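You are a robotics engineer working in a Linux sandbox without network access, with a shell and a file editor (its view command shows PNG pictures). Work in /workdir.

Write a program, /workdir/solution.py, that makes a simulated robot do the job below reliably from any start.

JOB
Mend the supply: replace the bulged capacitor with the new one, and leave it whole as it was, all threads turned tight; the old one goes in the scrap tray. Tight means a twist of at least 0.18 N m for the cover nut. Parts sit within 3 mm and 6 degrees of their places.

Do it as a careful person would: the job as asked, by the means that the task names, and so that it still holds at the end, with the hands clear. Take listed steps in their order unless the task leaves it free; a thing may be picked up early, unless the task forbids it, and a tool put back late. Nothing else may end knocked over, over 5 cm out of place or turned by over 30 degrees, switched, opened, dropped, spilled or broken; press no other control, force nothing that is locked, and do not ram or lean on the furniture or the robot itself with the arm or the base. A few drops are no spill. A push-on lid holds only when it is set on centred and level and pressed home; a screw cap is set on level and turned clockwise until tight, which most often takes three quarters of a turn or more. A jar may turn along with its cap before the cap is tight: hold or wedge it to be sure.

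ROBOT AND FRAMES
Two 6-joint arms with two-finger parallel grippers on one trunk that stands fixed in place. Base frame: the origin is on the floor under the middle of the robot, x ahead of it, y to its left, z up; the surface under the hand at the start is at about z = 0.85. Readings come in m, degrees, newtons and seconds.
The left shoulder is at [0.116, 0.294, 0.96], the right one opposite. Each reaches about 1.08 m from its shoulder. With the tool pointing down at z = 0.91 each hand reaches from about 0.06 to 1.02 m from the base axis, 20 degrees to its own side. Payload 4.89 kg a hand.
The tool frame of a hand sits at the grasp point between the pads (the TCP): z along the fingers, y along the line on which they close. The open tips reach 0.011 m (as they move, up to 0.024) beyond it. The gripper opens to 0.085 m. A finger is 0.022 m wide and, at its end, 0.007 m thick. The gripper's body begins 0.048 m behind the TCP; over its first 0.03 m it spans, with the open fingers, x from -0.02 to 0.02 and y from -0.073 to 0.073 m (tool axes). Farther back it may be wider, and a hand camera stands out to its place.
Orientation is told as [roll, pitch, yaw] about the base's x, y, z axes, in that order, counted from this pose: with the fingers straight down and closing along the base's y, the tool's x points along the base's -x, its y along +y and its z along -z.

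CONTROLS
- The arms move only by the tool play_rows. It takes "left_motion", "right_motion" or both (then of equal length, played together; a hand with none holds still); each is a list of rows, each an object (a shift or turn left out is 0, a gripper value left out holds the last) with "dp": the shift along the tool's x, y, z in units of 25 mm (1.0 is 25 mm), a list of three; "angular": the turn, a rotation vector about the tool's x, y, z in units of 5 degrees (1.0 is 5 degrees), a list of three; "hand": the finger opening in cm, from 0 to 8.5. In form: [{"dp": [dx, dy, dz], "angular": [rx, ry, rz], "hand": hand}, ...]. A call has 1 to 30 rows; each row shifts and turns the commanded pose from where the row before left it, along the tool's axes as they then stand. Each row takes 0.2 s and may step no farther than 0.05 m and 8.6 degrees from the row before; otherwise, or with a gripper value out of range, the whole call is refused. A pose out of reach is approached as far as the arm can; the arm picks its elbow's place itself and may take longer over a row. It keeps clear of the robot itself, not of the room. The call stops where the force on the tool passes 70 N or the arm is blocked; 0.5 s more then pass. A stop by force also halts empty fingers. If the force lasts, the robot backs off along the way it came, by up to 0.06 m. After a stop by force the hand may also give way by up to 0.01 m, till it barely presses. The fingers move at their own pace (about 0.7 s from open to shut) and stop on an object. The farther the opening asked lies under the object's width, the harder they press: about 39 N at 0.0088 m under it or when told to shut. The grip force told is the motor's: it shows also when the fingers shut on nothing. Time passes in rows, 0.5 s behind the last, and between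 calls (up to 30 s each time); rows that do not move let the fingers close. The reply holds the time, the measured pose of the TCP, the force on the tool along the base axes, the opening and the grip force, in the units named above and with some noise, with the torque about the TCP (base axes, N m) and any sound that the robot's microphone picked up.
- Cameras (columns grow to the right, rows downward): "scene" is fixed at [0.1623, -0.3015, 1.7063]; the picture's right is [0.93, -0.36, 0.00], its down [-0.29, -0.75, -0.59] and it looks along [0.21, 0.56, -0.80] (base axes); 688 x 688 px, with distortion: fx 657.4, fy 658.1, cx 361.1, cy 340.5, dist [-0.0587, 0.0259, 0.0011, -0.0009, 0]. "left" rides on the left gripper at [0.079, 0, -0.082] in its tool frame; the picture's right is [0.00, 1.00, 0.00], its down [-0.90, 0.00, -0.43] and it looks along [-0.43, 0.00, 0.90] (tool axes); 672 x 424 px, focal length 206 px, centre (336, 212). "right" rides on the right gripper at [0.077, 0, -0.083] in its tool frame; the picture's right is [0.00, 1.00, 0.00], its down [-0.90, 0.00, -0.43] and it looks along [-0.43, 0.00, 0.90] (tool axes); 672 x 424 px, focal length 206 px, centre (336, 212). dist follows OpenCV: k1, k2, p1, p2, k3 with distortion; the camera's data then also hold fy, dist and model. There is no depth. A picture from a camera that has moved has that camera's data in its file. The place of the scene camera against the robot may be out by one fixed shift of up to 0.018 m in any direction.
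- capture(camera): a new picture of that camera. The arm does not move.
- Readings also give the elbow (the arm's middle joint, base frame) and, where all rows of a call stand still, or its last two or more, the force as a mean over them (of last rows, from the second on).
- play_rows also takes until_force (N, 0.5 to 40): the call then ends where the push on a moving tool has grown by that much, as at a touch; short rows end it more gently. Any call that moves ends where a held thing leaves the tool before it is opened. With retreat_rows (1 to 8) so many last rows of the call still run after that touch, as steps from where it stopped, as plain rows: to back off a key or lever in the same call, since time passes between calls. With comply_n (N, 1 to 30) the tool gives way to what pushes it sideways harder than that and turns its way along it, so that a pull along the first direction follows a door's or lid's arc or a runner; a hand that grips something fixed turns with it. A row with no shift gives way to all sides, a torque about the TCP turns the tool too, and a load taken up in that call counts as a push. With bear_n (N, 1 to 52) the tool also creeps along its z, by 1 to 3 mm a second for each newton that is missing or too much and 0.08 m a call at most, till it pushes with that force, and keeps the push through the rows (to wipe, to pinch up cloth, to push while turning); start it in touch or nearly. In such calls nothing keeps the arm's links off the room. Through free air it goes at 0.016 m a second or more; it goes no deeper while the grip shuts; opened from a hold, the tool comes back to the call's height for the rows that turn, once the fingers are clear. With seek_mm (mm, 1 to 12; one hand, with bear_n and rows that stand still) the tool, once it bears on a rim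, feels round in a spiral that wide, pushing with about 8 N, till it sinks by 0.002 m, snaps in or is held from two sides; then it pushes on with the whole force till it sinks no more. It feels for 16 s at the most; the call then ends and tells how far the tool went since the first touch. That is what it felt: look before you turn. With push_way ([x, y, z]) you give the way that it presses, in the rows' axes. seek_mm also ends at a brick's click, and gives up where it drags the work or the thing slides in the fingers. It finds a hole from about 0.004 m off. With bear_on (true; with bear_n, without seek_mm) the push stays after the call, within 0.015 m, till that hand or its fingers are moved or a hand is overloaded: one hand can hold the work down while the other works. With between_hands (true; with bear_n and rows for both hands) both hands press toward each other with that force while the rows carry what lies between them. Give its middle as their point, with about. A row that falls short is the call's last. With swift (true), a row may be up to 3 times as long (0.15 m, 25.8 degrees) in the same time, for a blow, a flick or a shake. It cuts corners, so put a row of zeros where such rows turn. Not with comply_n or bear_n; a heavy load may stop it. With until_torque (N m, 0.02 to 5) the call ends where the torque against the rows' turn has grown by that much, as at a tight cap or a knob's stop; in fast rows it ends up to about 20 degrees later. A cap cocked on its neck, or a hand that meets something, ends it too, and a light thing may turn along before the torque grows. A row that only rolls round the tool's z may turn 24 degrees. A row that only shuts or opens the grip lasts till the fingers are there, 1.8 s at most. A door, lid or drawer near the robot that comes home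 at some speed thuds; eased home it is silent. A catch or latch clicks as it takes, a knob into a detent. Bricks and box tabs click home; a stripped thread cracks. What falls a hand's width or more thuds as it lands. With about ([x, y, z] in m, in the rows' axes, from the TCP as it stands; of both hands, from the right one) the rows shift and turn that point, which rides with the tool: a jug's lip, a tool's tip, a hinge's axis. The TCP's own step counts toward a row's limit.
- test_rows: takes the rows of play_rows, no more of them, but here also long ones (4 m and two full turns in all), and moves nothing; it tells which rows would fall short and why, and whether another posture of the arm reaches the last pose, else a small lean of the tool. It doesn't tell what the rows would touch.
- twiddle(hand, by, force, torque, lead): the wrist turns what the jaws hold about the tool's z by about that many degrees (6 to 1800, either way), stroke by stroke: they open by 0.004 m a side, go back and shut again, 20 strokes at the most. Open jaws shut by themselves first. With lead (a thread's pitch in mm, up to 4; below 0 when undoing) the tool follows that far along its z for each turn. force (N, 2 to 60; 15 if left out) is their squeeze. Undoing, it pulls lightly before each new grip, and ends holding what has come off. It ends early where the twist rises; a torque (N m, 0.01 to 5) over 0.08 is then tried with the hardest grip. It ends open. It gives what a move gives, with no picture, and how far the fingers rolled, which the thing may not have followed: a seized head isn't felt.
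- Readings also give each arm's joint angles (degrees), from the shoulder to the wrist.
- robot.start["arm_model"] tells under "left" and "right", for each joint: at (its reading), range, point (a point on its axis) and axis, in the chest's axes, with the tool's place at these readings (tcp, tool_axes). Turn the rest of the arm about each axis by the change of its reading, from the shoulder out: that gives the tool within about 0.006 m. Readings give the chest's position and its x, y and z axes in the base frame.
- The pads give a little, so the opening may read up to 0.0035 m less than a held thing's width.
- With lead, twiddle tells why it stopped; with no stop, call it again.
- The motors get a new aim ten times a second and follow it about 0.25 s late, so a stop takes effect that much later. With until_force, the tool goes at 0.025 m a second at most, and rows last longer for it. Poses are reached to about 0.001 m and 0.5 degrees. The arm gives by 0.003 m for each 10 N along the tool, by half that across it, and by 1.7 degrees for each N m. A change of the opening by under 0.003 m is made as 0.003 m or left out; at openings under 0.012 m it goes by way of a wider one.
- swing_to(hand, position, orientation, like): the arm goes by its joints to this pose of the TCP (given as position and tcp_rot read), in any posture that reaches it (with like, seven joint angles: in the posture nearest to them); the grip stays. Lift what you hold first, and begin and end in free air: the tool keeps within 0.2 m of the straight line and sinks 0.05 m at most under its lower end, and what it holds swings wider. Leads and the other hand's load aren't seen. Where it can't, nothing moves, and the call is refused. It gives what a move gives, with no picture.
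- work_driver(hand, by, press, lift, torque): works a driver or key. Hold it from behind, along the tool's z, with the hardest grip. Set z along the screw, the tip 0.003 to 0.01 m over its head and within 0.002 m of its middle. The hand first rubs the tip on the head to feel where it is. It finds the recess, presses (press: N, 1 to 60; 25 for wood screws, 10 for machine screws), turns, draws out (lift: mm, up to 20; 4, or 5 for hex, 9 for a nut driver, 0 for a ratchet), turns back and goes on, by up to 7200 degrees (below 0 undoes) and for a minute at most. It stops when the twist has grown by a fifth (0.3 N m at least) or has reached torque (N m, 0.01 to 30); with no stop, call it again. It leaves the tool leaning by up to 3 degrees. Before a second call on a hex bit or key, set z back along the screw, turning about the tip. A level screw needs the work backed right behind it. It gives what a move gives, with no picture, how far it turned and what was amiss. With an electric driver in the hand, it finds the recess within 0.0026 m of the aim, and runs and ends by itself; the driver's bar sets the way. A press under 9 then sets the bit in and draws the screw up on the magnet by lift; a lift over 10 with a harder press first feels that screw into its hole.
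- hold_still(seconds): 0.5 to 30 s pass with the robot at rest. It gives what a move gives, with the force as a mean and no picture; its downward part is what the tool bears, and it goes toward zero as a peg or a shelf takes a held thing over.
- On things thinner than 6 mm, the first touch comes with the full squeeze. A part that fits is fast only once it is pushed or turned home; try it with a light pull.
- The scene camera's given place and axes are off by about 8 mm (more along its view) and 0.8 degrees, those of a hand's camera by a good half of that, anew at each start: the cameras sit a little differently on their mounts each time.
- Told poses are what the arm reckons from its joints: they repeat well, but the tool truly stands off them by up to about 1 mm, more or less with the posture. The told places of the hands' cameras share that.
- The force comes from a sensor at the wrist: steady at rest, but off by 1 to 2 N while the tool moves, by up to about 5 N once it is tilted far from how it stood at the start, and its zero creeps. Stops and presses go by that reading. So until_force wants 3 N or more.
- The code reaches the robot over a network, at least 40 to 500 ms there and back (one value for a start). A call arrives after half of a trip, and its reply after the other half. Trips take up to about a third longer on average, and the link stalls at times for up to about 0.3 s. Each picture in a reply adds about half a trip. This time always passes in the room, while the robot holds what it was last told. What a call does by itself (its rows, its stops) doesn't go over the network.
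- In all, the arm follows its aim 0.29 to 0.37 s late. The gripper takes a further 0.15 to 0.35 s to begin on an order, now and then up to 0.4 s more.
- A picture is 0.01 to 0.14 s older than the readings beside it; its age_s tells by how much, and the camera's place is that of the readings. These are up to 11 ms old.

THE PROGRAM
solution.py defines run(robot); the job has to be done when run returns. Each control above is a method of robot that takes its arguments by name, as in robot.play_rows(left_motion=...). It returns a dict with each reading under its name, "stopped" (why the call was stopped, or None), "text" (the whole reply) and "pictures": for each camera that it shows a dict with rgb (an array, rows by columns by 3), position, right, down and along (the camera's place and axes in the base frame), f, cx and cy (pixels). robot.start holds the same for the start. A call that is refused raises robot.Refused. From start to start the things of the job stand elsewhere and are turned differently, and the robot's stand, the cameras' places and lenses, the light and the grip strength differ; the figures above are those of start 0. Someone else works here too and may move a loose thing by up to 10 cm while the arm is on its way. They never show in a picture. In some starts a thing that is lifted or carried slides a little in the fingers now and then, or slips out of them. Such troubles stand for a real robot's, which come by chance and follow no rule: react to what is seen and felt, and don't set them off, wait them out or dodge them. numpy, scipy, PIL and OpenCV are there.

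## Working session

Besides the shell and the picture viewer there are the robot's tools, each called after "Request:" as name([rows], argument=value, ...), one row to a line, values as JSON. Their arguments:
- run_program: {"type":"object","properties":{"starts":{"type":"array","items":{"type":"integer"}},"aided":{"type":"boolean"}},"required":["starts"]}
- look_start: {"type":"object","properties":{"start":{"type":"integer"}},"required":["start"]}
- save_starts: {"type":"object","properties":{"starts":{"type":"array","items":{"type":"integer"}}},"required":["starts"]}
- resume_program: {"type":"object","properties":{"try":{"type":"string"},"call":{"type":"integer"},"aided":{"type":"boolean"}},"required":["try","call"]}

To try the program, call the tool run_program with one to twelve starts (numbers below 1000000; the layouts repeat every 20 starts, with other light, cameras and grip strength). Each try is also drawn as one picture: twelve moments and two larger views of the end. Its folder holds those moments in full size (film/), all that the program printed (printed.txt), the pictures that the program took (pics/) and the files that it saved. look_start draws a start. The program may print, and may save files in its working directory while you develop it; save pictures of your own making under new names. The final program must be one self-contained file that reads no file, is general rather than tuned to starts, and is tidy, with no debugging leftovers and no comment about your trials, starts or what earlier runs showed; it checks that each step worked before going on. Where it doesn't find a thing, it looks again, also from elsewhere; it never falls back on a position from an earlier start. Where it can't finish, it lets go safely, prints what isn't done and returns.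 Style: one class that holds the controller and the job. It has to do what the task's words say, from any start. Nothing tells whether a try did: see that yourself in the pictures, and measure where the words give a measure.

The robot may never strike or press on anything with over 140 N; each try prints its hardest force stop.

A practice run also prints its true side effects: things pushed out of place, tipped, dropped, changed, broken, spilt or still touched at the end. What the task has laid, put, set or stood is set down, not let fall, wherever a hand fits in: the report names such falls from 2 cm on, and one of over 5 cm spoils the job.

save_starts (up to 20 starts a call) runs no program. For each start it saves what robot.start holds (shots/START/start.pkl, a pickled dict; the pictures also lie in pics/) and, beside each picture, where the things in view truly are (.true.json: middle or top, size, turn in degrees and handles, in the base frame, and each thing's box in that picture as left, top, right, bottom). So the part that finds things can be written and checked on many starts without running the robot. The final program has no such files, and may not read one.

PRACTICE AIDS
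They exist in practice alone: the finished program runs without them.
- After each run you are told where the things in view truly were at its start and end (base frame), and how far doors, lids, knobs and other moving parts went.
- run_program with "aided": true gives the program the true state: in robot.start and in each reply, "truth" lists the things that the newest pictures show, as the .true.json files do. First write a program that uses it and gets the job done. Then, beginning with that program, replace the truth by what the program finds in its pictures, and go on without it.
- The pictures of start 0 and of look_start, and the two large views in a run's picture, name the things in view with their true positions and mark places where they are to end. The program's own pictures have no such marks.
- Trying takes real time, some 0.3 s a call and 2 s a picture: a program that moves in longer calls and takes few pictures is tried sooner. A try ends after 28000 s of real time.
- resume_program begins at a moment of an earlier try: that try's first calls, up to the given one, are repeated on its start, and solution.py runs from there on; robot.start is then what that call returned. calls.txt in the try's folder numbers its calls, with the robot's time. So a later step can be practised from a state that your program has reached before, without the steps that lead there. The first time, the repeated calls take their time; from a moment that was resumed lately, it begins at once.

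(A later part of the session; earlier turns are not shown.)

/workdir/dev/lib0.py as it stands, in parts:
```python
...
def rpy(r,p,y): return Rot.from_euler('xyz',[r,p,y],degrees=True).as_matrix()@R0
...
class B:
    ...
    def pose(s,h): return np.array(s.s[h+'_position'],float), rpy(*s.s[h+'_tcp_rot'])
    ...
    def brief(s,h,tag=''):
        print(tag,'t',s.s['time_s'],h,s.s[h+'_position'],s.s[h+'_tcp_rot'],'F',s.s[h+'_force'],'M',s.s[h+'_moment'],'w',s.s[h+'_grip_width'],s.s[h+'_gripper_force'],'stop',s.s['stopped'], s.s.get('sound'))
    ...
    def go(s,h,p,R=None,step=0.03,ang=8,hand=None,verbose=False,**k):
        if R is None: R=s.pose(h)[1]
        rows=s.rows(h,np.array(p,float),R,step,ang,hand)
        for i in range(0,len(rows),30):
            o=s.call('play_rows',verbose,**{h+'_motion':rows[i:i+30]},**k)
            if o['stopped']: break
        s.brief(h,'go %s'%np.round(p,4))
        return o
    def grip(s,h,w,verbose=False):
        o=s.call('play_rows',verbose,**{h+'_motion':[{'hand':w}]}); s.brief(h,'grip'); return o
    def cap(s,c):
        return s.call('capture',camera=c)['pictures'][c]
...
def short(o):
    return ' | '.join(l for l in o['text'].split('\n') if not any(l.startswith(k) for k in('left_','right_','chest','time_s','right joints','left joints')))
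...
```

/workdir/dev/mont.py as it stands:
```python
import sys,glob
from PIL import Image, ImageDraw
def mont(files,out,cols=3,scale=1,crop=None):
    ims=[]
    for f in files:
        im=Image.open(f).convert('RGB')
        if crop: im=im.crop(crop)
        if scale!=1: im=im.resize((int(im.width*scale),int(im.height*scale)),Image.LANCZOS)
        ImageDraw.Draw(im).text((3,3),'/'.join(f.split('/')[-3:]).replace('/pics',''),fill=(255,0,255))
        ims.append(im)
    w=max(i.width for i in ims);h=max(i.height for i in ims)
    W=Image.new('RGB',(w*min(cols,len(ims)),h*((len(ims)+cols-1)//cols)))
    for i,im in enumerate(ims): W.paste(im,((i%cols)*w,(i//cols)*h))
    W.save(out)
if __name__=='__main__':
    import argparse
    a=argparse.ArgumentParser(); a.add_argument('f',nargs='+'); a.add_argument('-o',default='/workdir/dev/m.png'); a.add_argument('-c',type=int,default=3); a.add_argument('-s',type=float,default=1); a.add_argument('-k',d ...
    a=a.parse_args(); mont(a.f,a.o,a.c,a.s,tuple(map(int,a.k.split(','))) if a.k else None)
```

View /workdir/dev/m.png

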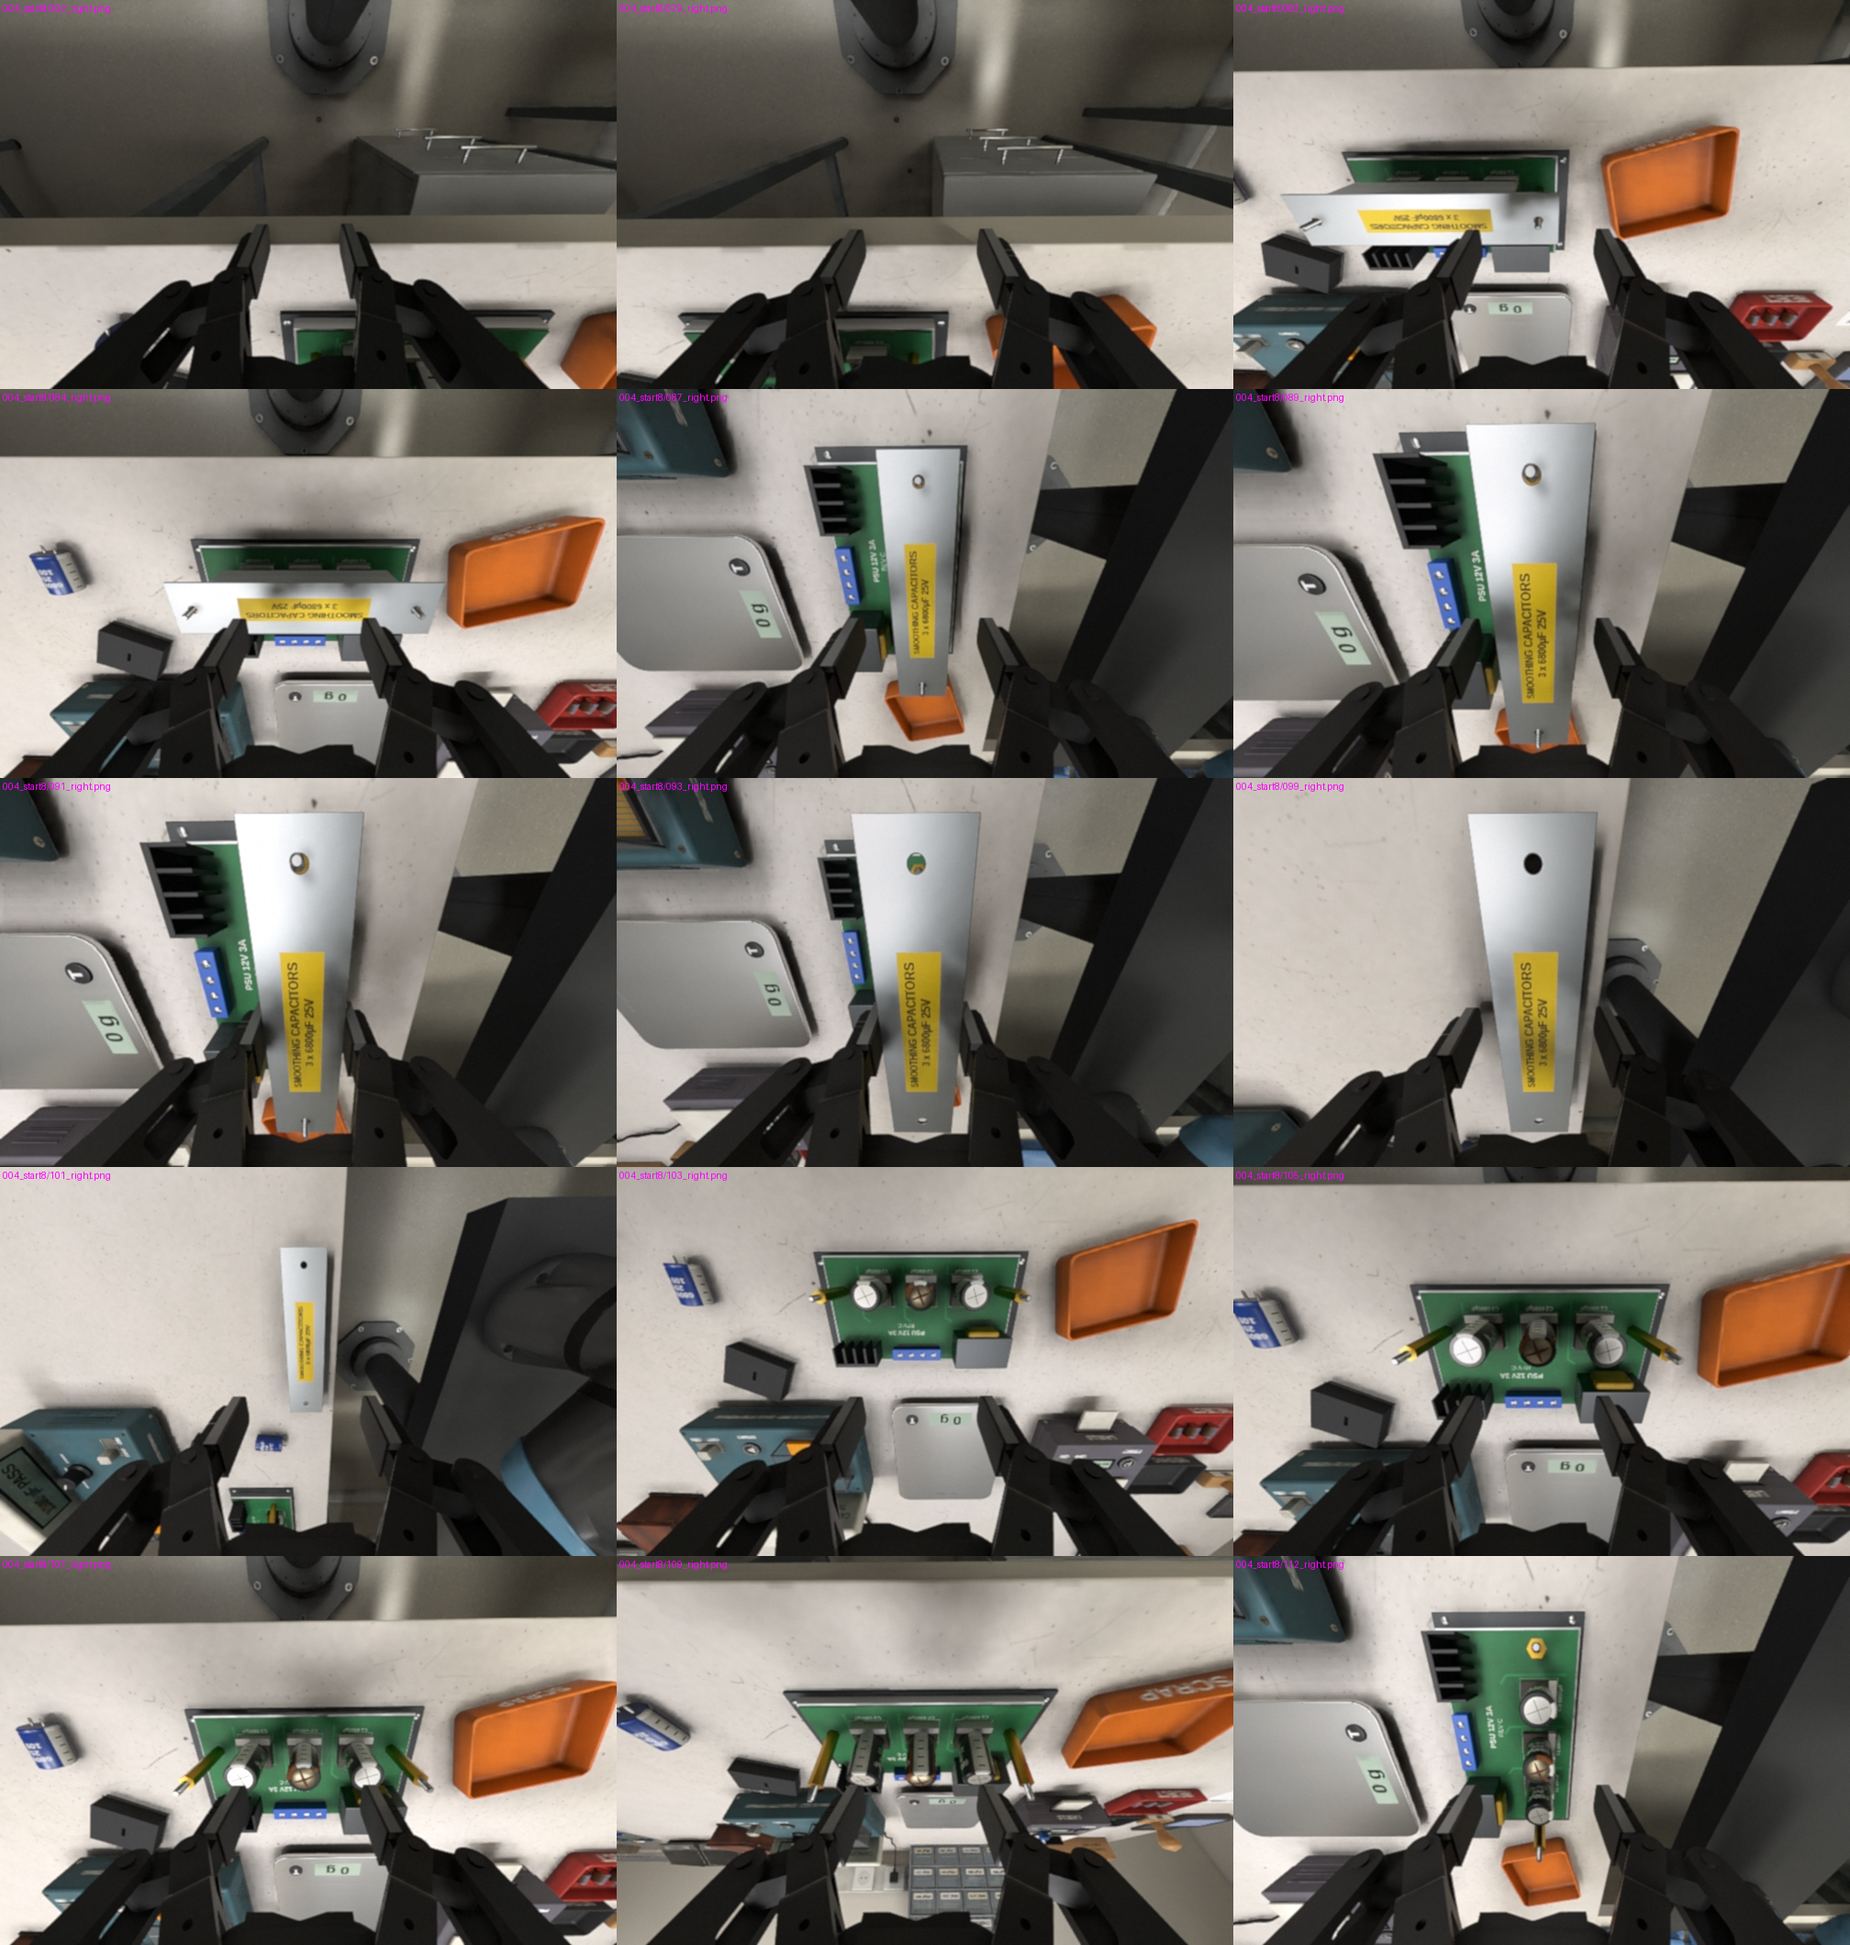

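```bash
cd /workdir; tail -3 runs/004_start8/calls.txt; cat dev/lib0.py > solution.py; cat >> solution.py <<'E'
def run(robot):
    o=robot.hold_still(seconds=0.5); robot.start.update(o)
    b=B(robot); h='right'
    cov=np.array([0.466,0.01,0.908])
    b.go(h,[cov[0],cov[1],0.96],rpy(0,0,90),hand=4.5)
    b.go(h,[cov[0],cov[1],0.912],rpy(0,0,90),step=0.01); b.cap(h)
    b.grip(h,0); b.cap(h)
    for k in range(8):
        p,R=b.pose(h)
        o=b.go(h,p+[0,0,0.002],R); print(short(o))
    b.go(h,[cov[0],cov[1],0.99],rpy(0,0,90),step=0.01); b.cap(h); b.cap('scene')
    b.go(h,[0.463,0.216,0.99],rpy(0,0,90))
    b.go(h,[0.463,0.216,0.87],rpy(0,0,90),step=0.004,until_force=4); b.cap(h)
    b.grip(h,4.5); b.cap(h)
    b.go(h,[0.463,0.216,0.99],rpy(0,0,90)); b.cap(h)
    b.go(h,[cov[0]+0.079,cov[1],0.99],rpy(0,0,0),hand=8.5)
    b.go(h,[cov[0]+0.079,cov[1],0.93],rpy(0,0,0)); b.cap(h)
    b.go(h,[cov[0]+0.06,cov[1],0.93],rpy(0,20,0)); b.cap(h)
    b.go(h,[cov[0]+0.06,cov[1],0.96],rpy(0,0,0))
    b.go(h,[cov[0],cov[1],0.96],rpy(0,0,0),hand=2)
    b.go(h,[cov[0],cov[1],0.94],rpy(0,0,0)); b.cap(h)
    b.go(h,[cov[0]-0.05,cov[1],0.94],rpy(0,-30,0)); 
    b.go(h,[cov[0]-0.05,cov[1],0.90],rpy(0,-30,0),hand=6); b.cap(h)
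    b.go(h,[cov[0]-0.05,cov[1],0.98],rpy(0,0,0)); 
    b.go(h,[0.566+0.06,-0.202,0.98],rpy(0,0,0),hand=8.5); 
    b.go(h,[0.566+0.04,-0.202,0.95],rpy(0,20,0)); b.cap(h)
    b.go(h,[0.566,-0.202,0.92],rpy(0,0,0)); b.cap(h)
    print([t for t in b.s['truth'] if 'foam' in t['name'] or 'cap' in t['name']])
E
```

```text
92 527.8 s play_rows
93 528.1 s capture
94 528.6 s capture
```

Request:
resume_program(try="004_start8", call=94, aided=true)

```text
start 8: the program ran to its end; ended at 590 s after 42 calls; force stops 0; side effects: ps nut1 on the floor; ps nut2 on the floor; picture: runs/005_start8/film.png
truly, at the start (base frame, m): capacitor cover middle [0.466, 0.01, 0.908], turned -90.0 degrees; smoothing capacitor middle [0.466, 0.056, 0.89], turned -90.0 degrees; new capacitor middle [0.456, -0.234, 0.862], turned 175.0 degrees; smoothing capacitor middle [0.466, -0.036, 0.89], turned -90.0 degrees; cover nut middle [0.466, 0.092, 0.928], turned -90.0 degrees; cover nut middle [0.466, -0.072, 0.928], turned -90.0 degrees; bulged capacitor middle [0.466, 0.01, 0.89], turned -90.0 degrees; scrap tray top [0.463, 0.216, 0.854], turned -74.0 degrees; tester switch middle [0.655, -0.263, 0.908], slid to 0.0 (shut 0.0, open 0.014); print key middle [0.681, 0.285, 0.907], slid to -0.0 (shut 0.0, open 0.002); printer switch middle [0.683, 0.217, 0.913], slid to 0.0 (shut 0.0, open 0.014); tester start key middle [0.658, -0.215, 0.902], slid to -0.0 (shut 0.0, open 0.002); tester dial middle [0.718, -0.225, 0.909], turned to 0.0 degrees (shut 0.0, open 120.0); tester cover middle [0.664, -0.128, 0.92], turned to -0.0 degrees (shut 0.0, open 100.0); printer lid middle [0.753, 0.25, 0.908], turned to -0.0 degrees (shut 0.0, open 100.0); small foam holder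 middle [0.566, -0.202, 0.86], turned -117.0 degrees
truly, at the end (base frame, m): 
truly, parts that move: tester switch slides from 0 (shut) to 14 (open) mm: 0 at the start, 0 to 0 on the way, 0 at the end; print key slides from 0 (shut) to 2 (open) mm: -0 at the start, -0 to -0 on the way, -0 at the end; printer switch slides from 0 (shut) to 14 (open) mm: 0 at the start, 0 to 0 on the way, 0 at the end; tester start key slides from 0 (shut) to 2 (open) mm: -0 at the start, -0 to -0 on the way, -0 at the end; tester dial turns from 0 (shut) to 120 (open) degrees: 0 at the start, 0 to 0 on the way, 0 at the end; tester cover turns from 0 (shut) to 100 (open) degrees: -0 at the start, -0 to -0 on the way, -0 at the end; printer lid turns from 0 (shut) to 100 (open) degrees: -0 at the start, -0 to -0 on the way, -0 at the end; parts scale tare button slides from 0 (shut) to 2 (open) mm: -0 at the start, -0 to -0 on the way, -0 at the end
52.3 right [0.4634, 0.2161, 0.989] [-0.2, 0.1, 89.7] F [0.4, -0.6, -0.3] M [0.09, 0.09, -0.01] w 0.0248 42.5 stop None None
go [0.463 0.216 0.87 ] t 558.1 right [0.4638, 0.2165, 0.9] [-0.2, 0.1, 89.8] F [0.5, -0.1, 1.3] M [0.02, 0.09, -0.01] w 0.0248 42.4 stop stopped in row 25 (right hand): the force on the tool changed by as much as was asked; the commanded pose now lies on the row's line, as far along as the tool got None
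grip t 560.4 right [0.4638, 0.2165, 0.9] [-0.2, 0.1, 89.8] F [0.4, -0.1, 0.6] M [0.01, 0.07, -0.01] w 0.0452 0.1 stop None None
go [0.463 0.216 0.99 ] t 562.8 right [0.4636, 0.2157, 0.9898] [0.1, 0.1, 90.3] F [0.7, -0.3, -0.3] M [0.05, 0.11, -0.02] w 0.0452 0.1 stop None None
go [0.545 0.01  0.99 ] t 566.8 right [0.5442, 0.0093, 0.9892] [0.1, 0.1, 0.0] F [0.2, 0.2, -0.4] M [-0.03, 0.06, -0.02] w 0.0852 0.1 stop None None
go [0.545 0.01  0.93 ] t 568.1 right [0.5452, 0.0105, 0.93] [0.2, 0.1, 0.1] F [0.6, 0.0, 0.4] M [-0.01, 0.1, -0.01] w 0.0852 0.0 stop None None
go [0.526 0.01  0.93 ] t 570.4 right [0.5263, 0.0099, 0.9306] [-0.2, 19.7, 0.0] F [0.7, -0.6, 0.3] M [0.07, 0.06, -0.05] w 0.0852 0.0 stop None None
go [0.526 0.01  0.96 ] t 572.5 right [0.5258, 0.0105, 0.9595] [0.2, 0.4, -0.4] F [0.3, 0.2, -0.3] M [-0.04, 0.05, -0.01] w 0.0852 0.0 stop None None
go [0.466 0.01  0.96 ] t 574.5 right [0.4661, 0.0091, 0.9593] [-0.1, -0.4, 0.1] F [1.0, 0.2, 0.1] M [-0.02, 0.16, -0.01] w 0.0204 0.1 stop None None
go [0.466 0.01  0.94 ] t 575.7 right [0.466, 0.0105, 0.9402] [-0.3, 0.1, 0.1] F [0.3, -0.3, 0.2] M [0.03, 0.06, -0.01] w 0.0204 0.1 stop None None
go [0.416 0.01  0.94 ] t 578.0 right [0.4159, 0.0095, 0.9398] [0.2, -29.7, 0.1] F [0.4, 0.1, -0.8] M [0.0, 0.06, -0.01] w 0.0204 0.0 stop None None
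go [0.416 0.01  0.9  ] t 580.0 right [0.4165, 0.0098, 0.9002] [0.4, -30.1, 0.0] F [-0.6, 0.1, -0.6] M [-0.01, -0.08, -0.02] w 0.0604 0.0 stop None None
go [0.416 0.01  0.98 ] t 582.4 right [0.4158, 0.0104, 0.9801] [-0.2, -0.2, -0.2] F [0.5, -0.3, -0.9] M [0.05, 0.1, -0.02] w 0.0604 0.0 stop None None
go [ 0.626 -0.202  0.98 ] t 585.4 right [0.6259, -0.2023, 0.98] [0.0, 0.1, -0.2] F [0.1, 0.5, -0.1] M [-0.07, 0.05, -0.02] w 0.0852 0.1 stop None None
go [ 0.606 -0.202  0.95 ] t 587.0 right [0.6054, -0.2016, 0.9506] [-0.1, 19.8, 0.2] F [1.0, -0.3, 0.1] M [0.03, 0.12, -0.05] w 0.0852 0.1 stop None None
go [ 0.566 -0.202  0.92 ] t 589.0 right [0.5657, -0.202, 0.9193] [0.1, 0.3, -0.4] F [0.3, 0.2, 0.3] M [-0.04, 0.09, -0.01] w 0.0852 0.0 stop None None
[]
```

```bash
cd /workdir; cut -c1-170 runs/005_start8/printed.txt | grep . | head -13; python3 dev/mont.py $(ls runs/005_start8/pics/*right.png | tail -n 12) -c 4 -k 216,80,456,320 -s 2
```

```text
go [0.466 0.01  0.96 ] t 532.0 right [0.4667, 0.0092, 0.9601] [-0.2, 0.2, 90.1] F [-0.2, -0.2, -0.2] M [0.01, 0.0, -0.01] w 0.0452 0.1 stop None None
go [0.466 0.01  0.912] t 534.0 right [0.4658, 0.0102, 0.9114] [0.3, 0.0, 89.7] F [0.1, 0.1, 0.4] M [-0.01, 0.04, -0.01] w 0.0452 0.2 stop None None
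grip t 536.3 right [0.4662, 0.0102, 0.9119] [0.2, 0.0, 89.7] F [1.8, 0.0, 0.7] M [0.01, 0.05, 0.0] w 0.0248 43.0 stop None None
go [0.4662 0.0102 0.9139] t 538.0 right [0.4661, 0.0102, 0.9119] [0.1, -0.1, 89.7] F [4.2, 0.9, -2.2] M [0.1, -0.02, 0.0] w 0.0248 42.6 stop None None
go [0.4661 0.0102 0.9139] t 539.1 right [0.466, 0.0103, 0.9119] [0.0, 0.1, 89.7] F [5.7, 0.0, -6.8] M [0.01, -0.1, 0.0] w 0.0248 43.3 stop None None
go [0.466  0.0103 0.9139] t 540.4 right [0.466, 0.0101, 0.9119] [0.0, -0.1, 89.7] F [6.0, 2.4, -11.7] M [0.16, -0.17, 0.0] w 0.0248 42.5 stop None None
go [0.466  0.0101 0.9139] t 541.6 right [0.4656, 0.01, 0.913] [0.1, -0.1, 89.7] F [6.4, 3.0, -15.4] M [0.15, -0.17, -0.01] w 0.0248 43.2 stop None None
go [0.4656 0.01   0.915 ] t 542.7 right [0.4658, 0.0101, 0.9141] [0.3, 0.0, 89.7] F [4.7, 3.1, -16.2] M [0.08, -0.08, -0.02] w 0.0248 43.3 stop None None
go [0.4658 0.0101 0.9161] t 543.9 right [0.466, 0.0103, 0.9237] [0.3, 0.0, 89.7] F [0.2, -0.3, -0.4] M [0.04, 0.04, -0.02] w 0.0248 43.0 stop None None
heard: pop
go [0.466  0.0103 0.9257] t 545.1 right [0.4659, 0.0103, 0.9257] [0.3, 0.0, 89.7] F [0.2, 0.0, -0.6] M [0.0, 0.05, -0.03] w 0.0248 43.0 stop None None
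go [0.4659 0.0103 0.9277] t 546.3 right [0.4658, 0.0102, 0.9277] [0.3, 0.0, 89.7] F [0.0, -0.1, -0.3] M [0.0, 0.03, -0.02] w 0.0248 43.1 stop None None
go [0.466 0.01  0.99 ] t 548.7 right [0.4657, 0.0101, 0.9904] [0.2, 0.0, 90.2] F [0.3, -0.3, -0.5] M [0.03, 0.07, -0.02] w 0.0248 43.3 stop None None
```

View /workdir/dev/m.png

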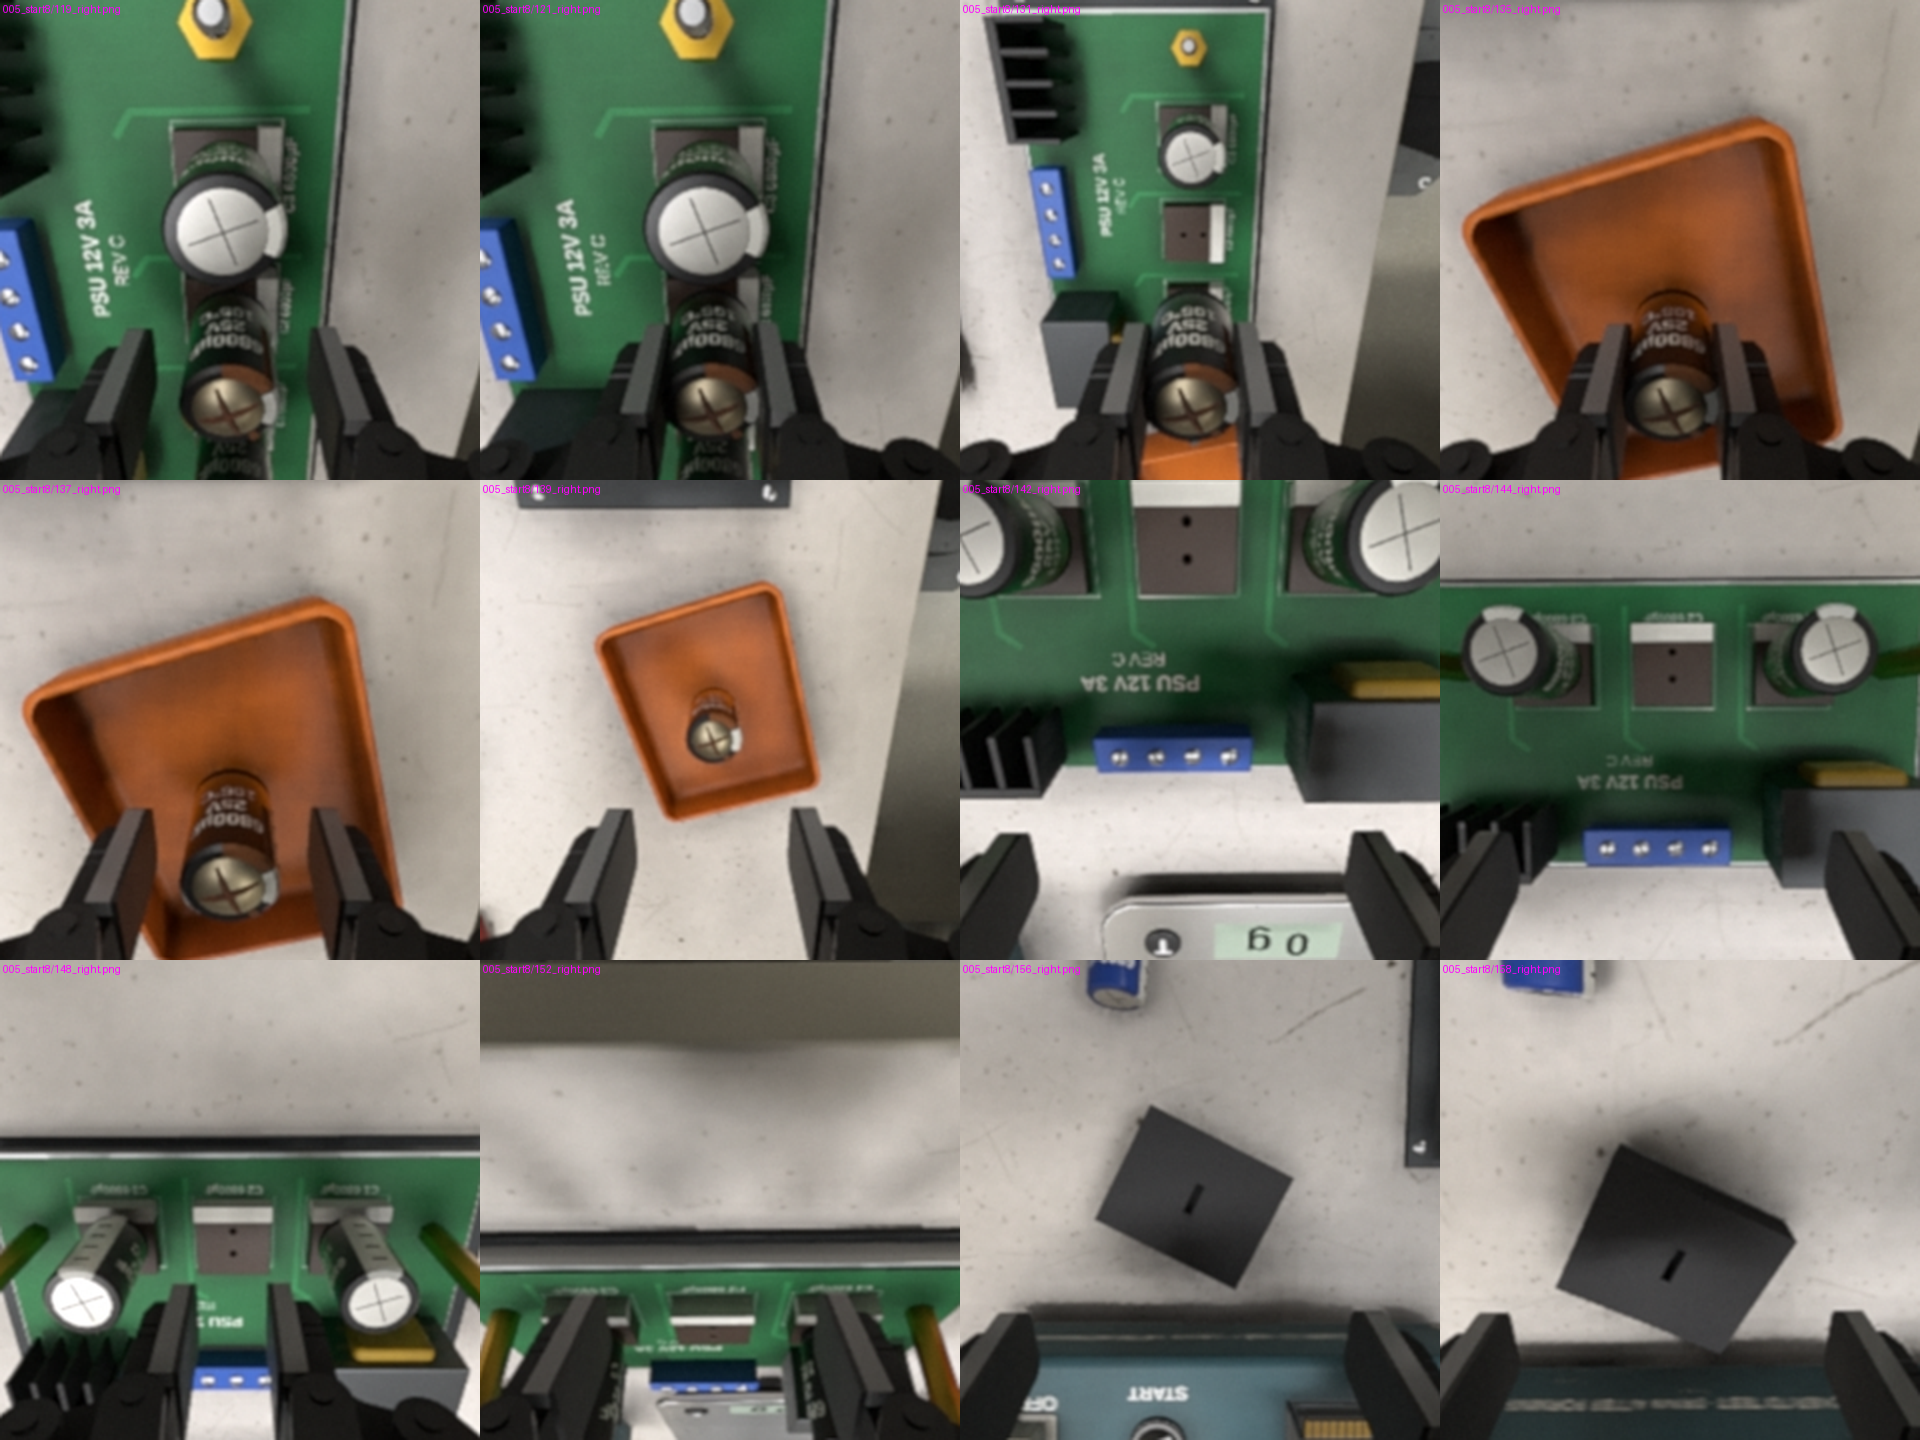

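```bash
cd /workdir; tail -1 runs/005_start8/calls.txt; cat >> dev/lib0.py <<'E'
def Rx(a): return Rot.from_euler('x',a,degrees=True).as_matrix()
def Ry(a): return Rot.from_euler('y',a,degrees=True).as_matrix()
def Rz(a): return Rot.from_euler('z',a,degrees=True).as_matrix()
E
cat dev/lib0.py > solution.py; cat >> solution.py <<'E'
def run(robot):
    o=robot.hold_still(seconds=0.5); robot.start.update(o)
    b=B(robot); h='right'; l='left'
    c=np.array([0.456,-0.234,0.875]); d=np.array([-0.996,0.087,0])
    p=c+0.0085*d
    b.go(h,[0.566,-0.202,0.96],rpy(0,0,0),hand=4.5)
    b.go(h,p+[0,0,0.06],rpy(0,0,-5))
    b.go(h,p,rpy(0,0,-5),step=0.01); b.cap(h)
    b.grip(h,0); b.cap(h)
    b.go(h,p+[0,0,0.08],rpy(0,0,-5),step=0.01); b.cap(h)
    RR=Rx(45)@rpy(0,0,90); RL=Rx(-45)@rpy(0,0,90)
    H=np.array([0.46,-0.24,0.93])
    b.go(h,H+[0,0,0.02],rpy(0,0,90))
    b.go(h,H,RR); print(b.s['right_joint angles'])
    ax=H+RR[:,2]*0.0125   # axis point at s=8 mm
    a=-RR[:,0]
    tl=ax+a*(0.023-0.008+0.0238)
    b.go(l,[0.46,0.05,1.1],rpy(0,0,90),hand=4.5)
    b.go(l,tl+a*0.08,RL); print(b.s['left_joint angles']); b.cap(l); b.cap(h); b.cap('scene')
    b.go(l,tl+a*0.03,RL,step=0.01); b.cap(l); b.cap(h)
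    o=b.go(l,tl,RL,step=0.005,until_force=5); print(short(o)); b.cap(l); b.cap(h); b.cap('scene')
    b.grip(l,0); b.brief(h); b.cap(l); b.cap(h)
    b.grip(h,5); b.brief(l); b.cap(l); b.cap(h)
    b.go(h,H-RR[:,2]*0.03,RR,step=0.01,hand=8.5); b.cap(l); b.cap(h)
    print([t for t in b.s['truth'] if 'new' in t['name']])
E
```

```text
136 589.4 s capture
```

Request:
resume_program(try="005_start8", call=136, aided=true)

```text
start 8: the program ran to its end; ended at 632 s after 32 calls; force stops 0; side effects: ps nut1 on the floor; ps nut2 on the floor; ps new is still touched; picture: runs/006_start8/film.png
truly, at the start (base frame, m): capacitor cover middle [0.466, 0.01, 0.908], turned -90.0 degrees; smoothing capacitor middle [0.466, 0.056, 0.89], turned -90.0 degrees; new capacitor middle [0.456, -0.234, 0.862], turned 175.0 degrees; smoothing capacitor middle [0.466, -0.036, 0.89], turned -90.0 degrees; cover nut middle [0.466, 0.092, 0.928], turned -90.0 degrees; cover nut middle [0.466, -0.072, 0.928], turned -90.0 degrees; bulged capacitor middle [0.466, 0.01, 0.89], turned -90.0 degrees; scrap tray top [0.463, 0.216, 0.854], turned -74.0 degrees; tester switch middle [0.655, -0.263, 0.908], slid to 0.0 (shut 0.0, open 0.014); print key middle [0.681, 0.285, 0.907], slid to -0.0 (shut 0.0, open 0.002); printer switch middle [0.683, 0.217, 0.913], slid to 0.0 (shut 0.0, open 0.014); tester start key middle [0.658, -0.215, 0.902], slid to -0.0 (shut 0.0, open 0.002); tester dial middle [0.718, -0.225, 0.909], turned to 0.0 degrees (shut 0.0, open 120.0); tester cover middle [0.664, -0.128, 0.92], turned to -0.0 degrees (shut 0.0, open 100.0); printer lid middle [0.753, 0.25, 0.908], turned to -0.0 degrees (shut 0.0, open 100.0); small foam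 holder middle [0.566, -0.202, 0.86], turned -117.0 degrees
truly, at the end (base frame, m): capacitor cover middle [0.4, -0.4, 0.862], turned -90.0 degrees; smoothing capacitor middle [0.466, 0.056, 0.89], turned -90.0 degrees; new capacitor middle [0.46, -0.225, 0.927], turned -90.0 degrees; smoothing capacitor middle [0.466, -0.036, 0.89], turned -90.0 degrees; bulged capacitor middle [0.464, 0.216, 0.877], turned -90.0 degrees; scrap tray top [0.463, 0.216, 0.854], turned -74.0 degrees; small foam holder middle [0.566, -0.202, 0.86], turned -117.0 degrees; tester switch middle [0.655, -0.263, 0.908], slid to 0.0 (shut 0.0, open 0.014); tester start key middle [0.658, -0.215, 0.902], slid to -0.0 (shut 0.0, open 0.002); tester cover middle [0.664, -0.128, 0.92], turned to -0.0 degrees (shut 0.0, open 100.0); tester dial middle [0.718, -0.225, 0.909], turned to 0.0 degrees (shut 0.0, open 120.0); capacitor tester middle [0.71, -0.19, 0.9], turned -90.0 degrees; parts scale tare button middle [0.639, -0.005, 0.869], slid to -0.0 (shut 0.0, open 0.002); parts scale middle [0.725, 0.05, 0.859], turned -90.0 degrees; scrap tray middle [0.463, 0.216, 0.863], turned -74.0 degrees
truly, parts that move: tester switch slides from 0 (shut) to 14 (open) mm: 0 at the start, 0 to 0 on the way, 0 at the end; print key slides from 0 (shut) to 2 (open) mm: -0 at the start, -0 to -0 on the way, -0 at the end; printer switch slides from 0 (shut) to 14 (open) mm: 0 at the start, 0 to 0 on the way, 0 at the end; tester start key slides from 0 (shut) to 2 (open) mm: -0 at the start, -0 to -0 on the way, -0 at the end; tester dial turns from 0 (shut) to 120 (open) degrees: 0 at the start, 0 to 0 on the way, 0 at the end; tester cover turns from 0 (shut) to 100 (open) degrees: -0 at the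 start, -0 to -0 on the way, -0 at the end; printer lid turns from 0 (shut) to 100 (open) degrees: -0 at the start, -0 to -0 on the way, -0 at the end; parts scale tare button slides from 0 (shut) to 2 (open) mm: -0 at the start, -0 to -0 on the way, -0 at the end
[0.2, 0.1, -0.6] M [-0.03, 0.04, -0.02] w 0.0452 0.1 stop None None
go [ 0.4475 -0.2333  0.935 ] t 595.0 right [0.4469, -0.2337, 0.9348] [-0.1, -0.2, -4.8] F [0.4, 0.3, 0.2] M [-0.05, 0.08, -0.02] w 0.0452 0.1 stop None None
go [ 0.4475 -0.2333  0.875 ] t 597.1 right [0.4479, -0.2336, 0.875] [-0.2, 0.1, -5.2] F [0.1, -0.2, 0.2] M [0.02, 0.03, -0.02] w 0.0452 0.0 stop None None
grip t 600.1 right [0.448, -0.2335, 0.8754] [-0.2, 0.1, -5.2] F [-0.2, -0.4, 0.5] M [0.04, -0.01, -0.02] w 0.0248 42.7 stop None None
go [ 0.4475 -0.2333  0.955 ] t 603.2 right [0.448, -0.2333, 0.9545] [-0.2, 0.1, -5.2] F [0.3, 0.0, -0.6] M [0.0, 0.06, -0.03] w 0.0248 42.7 stop None None
go [ 0.46 -0.24  0.95] t 607.1 right [0.4596, -0.2399, 0.9497] [0.0, -0.2, 90.1] F [-0.4, 0.1, 0.4] M [-0.03, -0.02, -0.01] w 0.0248 42.7 stop None None
go [ 0.46 -0.24  0.93] t 609.3 right [0.4606, -0.2395, 0.9305] [-0.1, -45.1, 90.3] F [-0.2, 0.7, -0.2] M [-0.09, 0.0, -0.06] w 0.0248 42.3 stop None None
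[-18.2, -2.2, 0.0, 132.5, 112.7, 47.7, -115.3]
go [0.46 0.05 1.1 ] t 612.7 left [0.459, 0.05, 1.1] [-0.2, 0.0, 90.0] F [0.3, -0.5, 0.3] M [0.05, 0.1, 0.01] w 0.0452 0.1 stop None None
go [ 0.46   -0.1472  1.0052] t 615.2 left [0.4596, -0.1471, 1.0059] [0.2, 44.7, 90.1] F [1.3, 0.3, 1.5] M [0.11, 0.19, -0.09] w 0.0452 0.1 stop None None
[31.0, 19.2, 0.0, 106.5, 152.5, 52.8, 130.2]
go [ 0.46   -0.1825  0.9698] t 619.0 left [0.4604, -0.1824, 0.9694] [0.2, 45.2, 90.0] F [1.7, 0.5, 1.9] M [0.15, 0.22, -0.13] w 0.0452 0.0 stop None None
go [ 0.46   -0.2037  0.9486] t 622.2 left [0.4602, -0.2038, 0.9488] [0.1, 45.2, 90.0] F [1.8, 0.0, 1.7] M [0.18, 0.22, -0.15] w 0.0452 0.0 stop None None

grip t 625.5 left [0.4605, -0.2037, 0.9488] [0.0, 45.2, 90.0] F [3.6, 0.1, 1.7] M [0.21, 0.17, -0.13] w 0.0248 43.1 stop None None
 t 625.5 right [0.4602, -0.2394, 0.9305] [0.0, -45.0, 90.3] F [-2.1, 0.7, -0.3] M [-0.12, -0.01, -0.06] w 0.0248 43.0 stop None None
grip t 628.2 right [0.4602, -0.2394, 0.9304] [0.0, -45.0, 90.3] F [-0.6, 0.9, -0.1] M [-0.09, -0.04, -0.09] w 0.05 0.1 stop None None
 t 628.2 left [0.4603, -0.2038, 0.9487] [0.1, 45.2, 90.0] F [1.3, -0.2, 1.9] M [0.22, 0.15, -0.11] w 0.0248 42.4 stop None None
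go [ 0.46   -0.2612  0.9512] t 631.0 right [0.4596, -0.2614, 0.9507] [0.0, -45.0, 89.8] F [0.0, 1.2, -0.7] M [-0.06, 0.04, -0.04] w 0.0852 0.1 stop None None
[{'name': 'new capacitor', 'centre': [0.46, -0.225, 0.927], 'size': [0.025, 0.025, 0.047], 'yaw': -90.0, 'tilt': 45, 'foot_top_z': [0.901, 0.952]}]
```

```bash
cd /workdir; python3 dev/mont.py $(ls runs/006_start8/pics/*{right,left}.png | sort | tail -n 12) -c 4 -k 216,120,456,360 -s 2
```

```text
(no output)
```

View /workdir/dev/m.png

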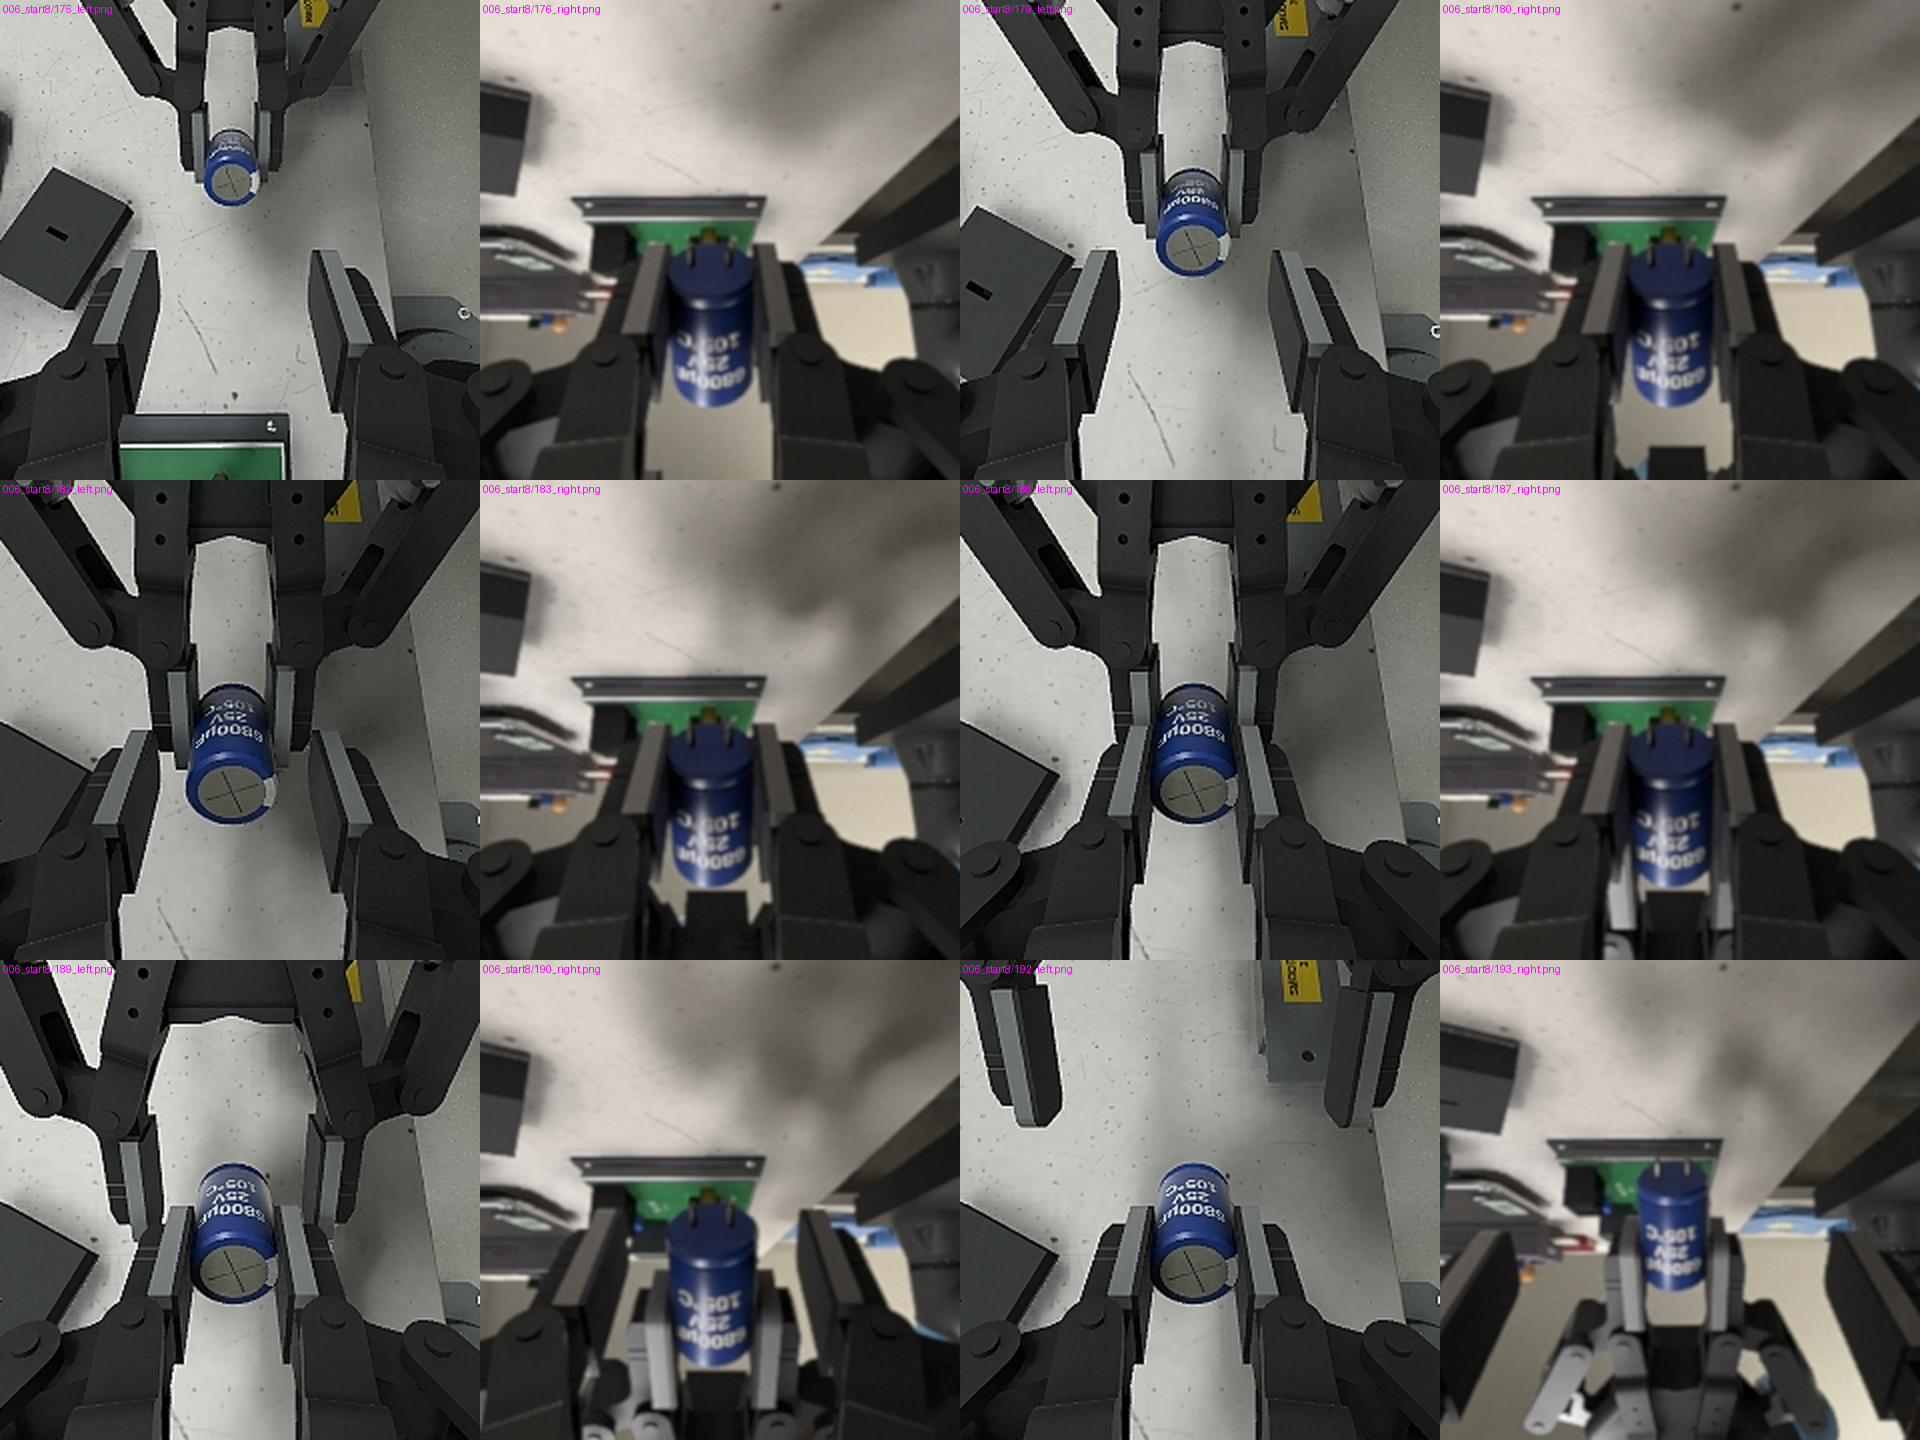

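```bash
cd /workdir; tail -1 runs/006_start8/calls.txt; cat dev/lib0.py > solution.py; cat >> solution.py <<'E'
def run(robot):
    o=robot.hold_still(seconds=0.5); robot.start.update(o)
    b=B(robot); h='right'; l='left'
    p,R=b.pose(h)
    b.go(h,p-R[:,2]*0.08,R)
    b.go(h,[0.45,-0.40,1.1],rpy(0,0,0))
    b.go(l,[0.46,-0.18,1.01],rpy(0,0,90))
    S=np.array([0.466,0.01,0.0])
    b.go(l,S+[0,0,1.0],rpy(0,0,90)); b.cap(l)
    b.go(l,S+[0,0,0.932],rpy(0,0,90),step=0.01); b.cap(l); b.cap('scene')
    br=b.brief; b.brief=lambda *a,**k:None
    for dx,dy,yw in [(0,0,0),(0,1,0),(0,-1,0),(0,2,0),(0,-2,0),(0,3,0),(0,-3,0),(1,0,0),(-1,0,0),(2,0,0),(-2,0,0),(3,0,0),(-3,0,0),(0,0,5),(0,0,-5),(0,0,10),(0,0,-10),(0,0,20),(0,0,-20),(0,0,-180)]:
        q=S+[dx/1000,dy/1000,0]
        b.go(l,q+[0,0,0.931],rpy(0,0,90+yw/2))
        b.go(l,q+[0,0,0.931],rpy(0,0,90+yw))
        o=b.go(l,q+[0,0,0.915],rpy(0,0,90+yw),step=0.001,until_force=4)
        br(l,str((dx,dy,yw))); print('   ',short(o)[150:])
        p,R=b.pose(l); b.go(l,[p[0],p[1],0.931],R)
    b.cap(l)
E
```

```text
168 631.9 s capture
```

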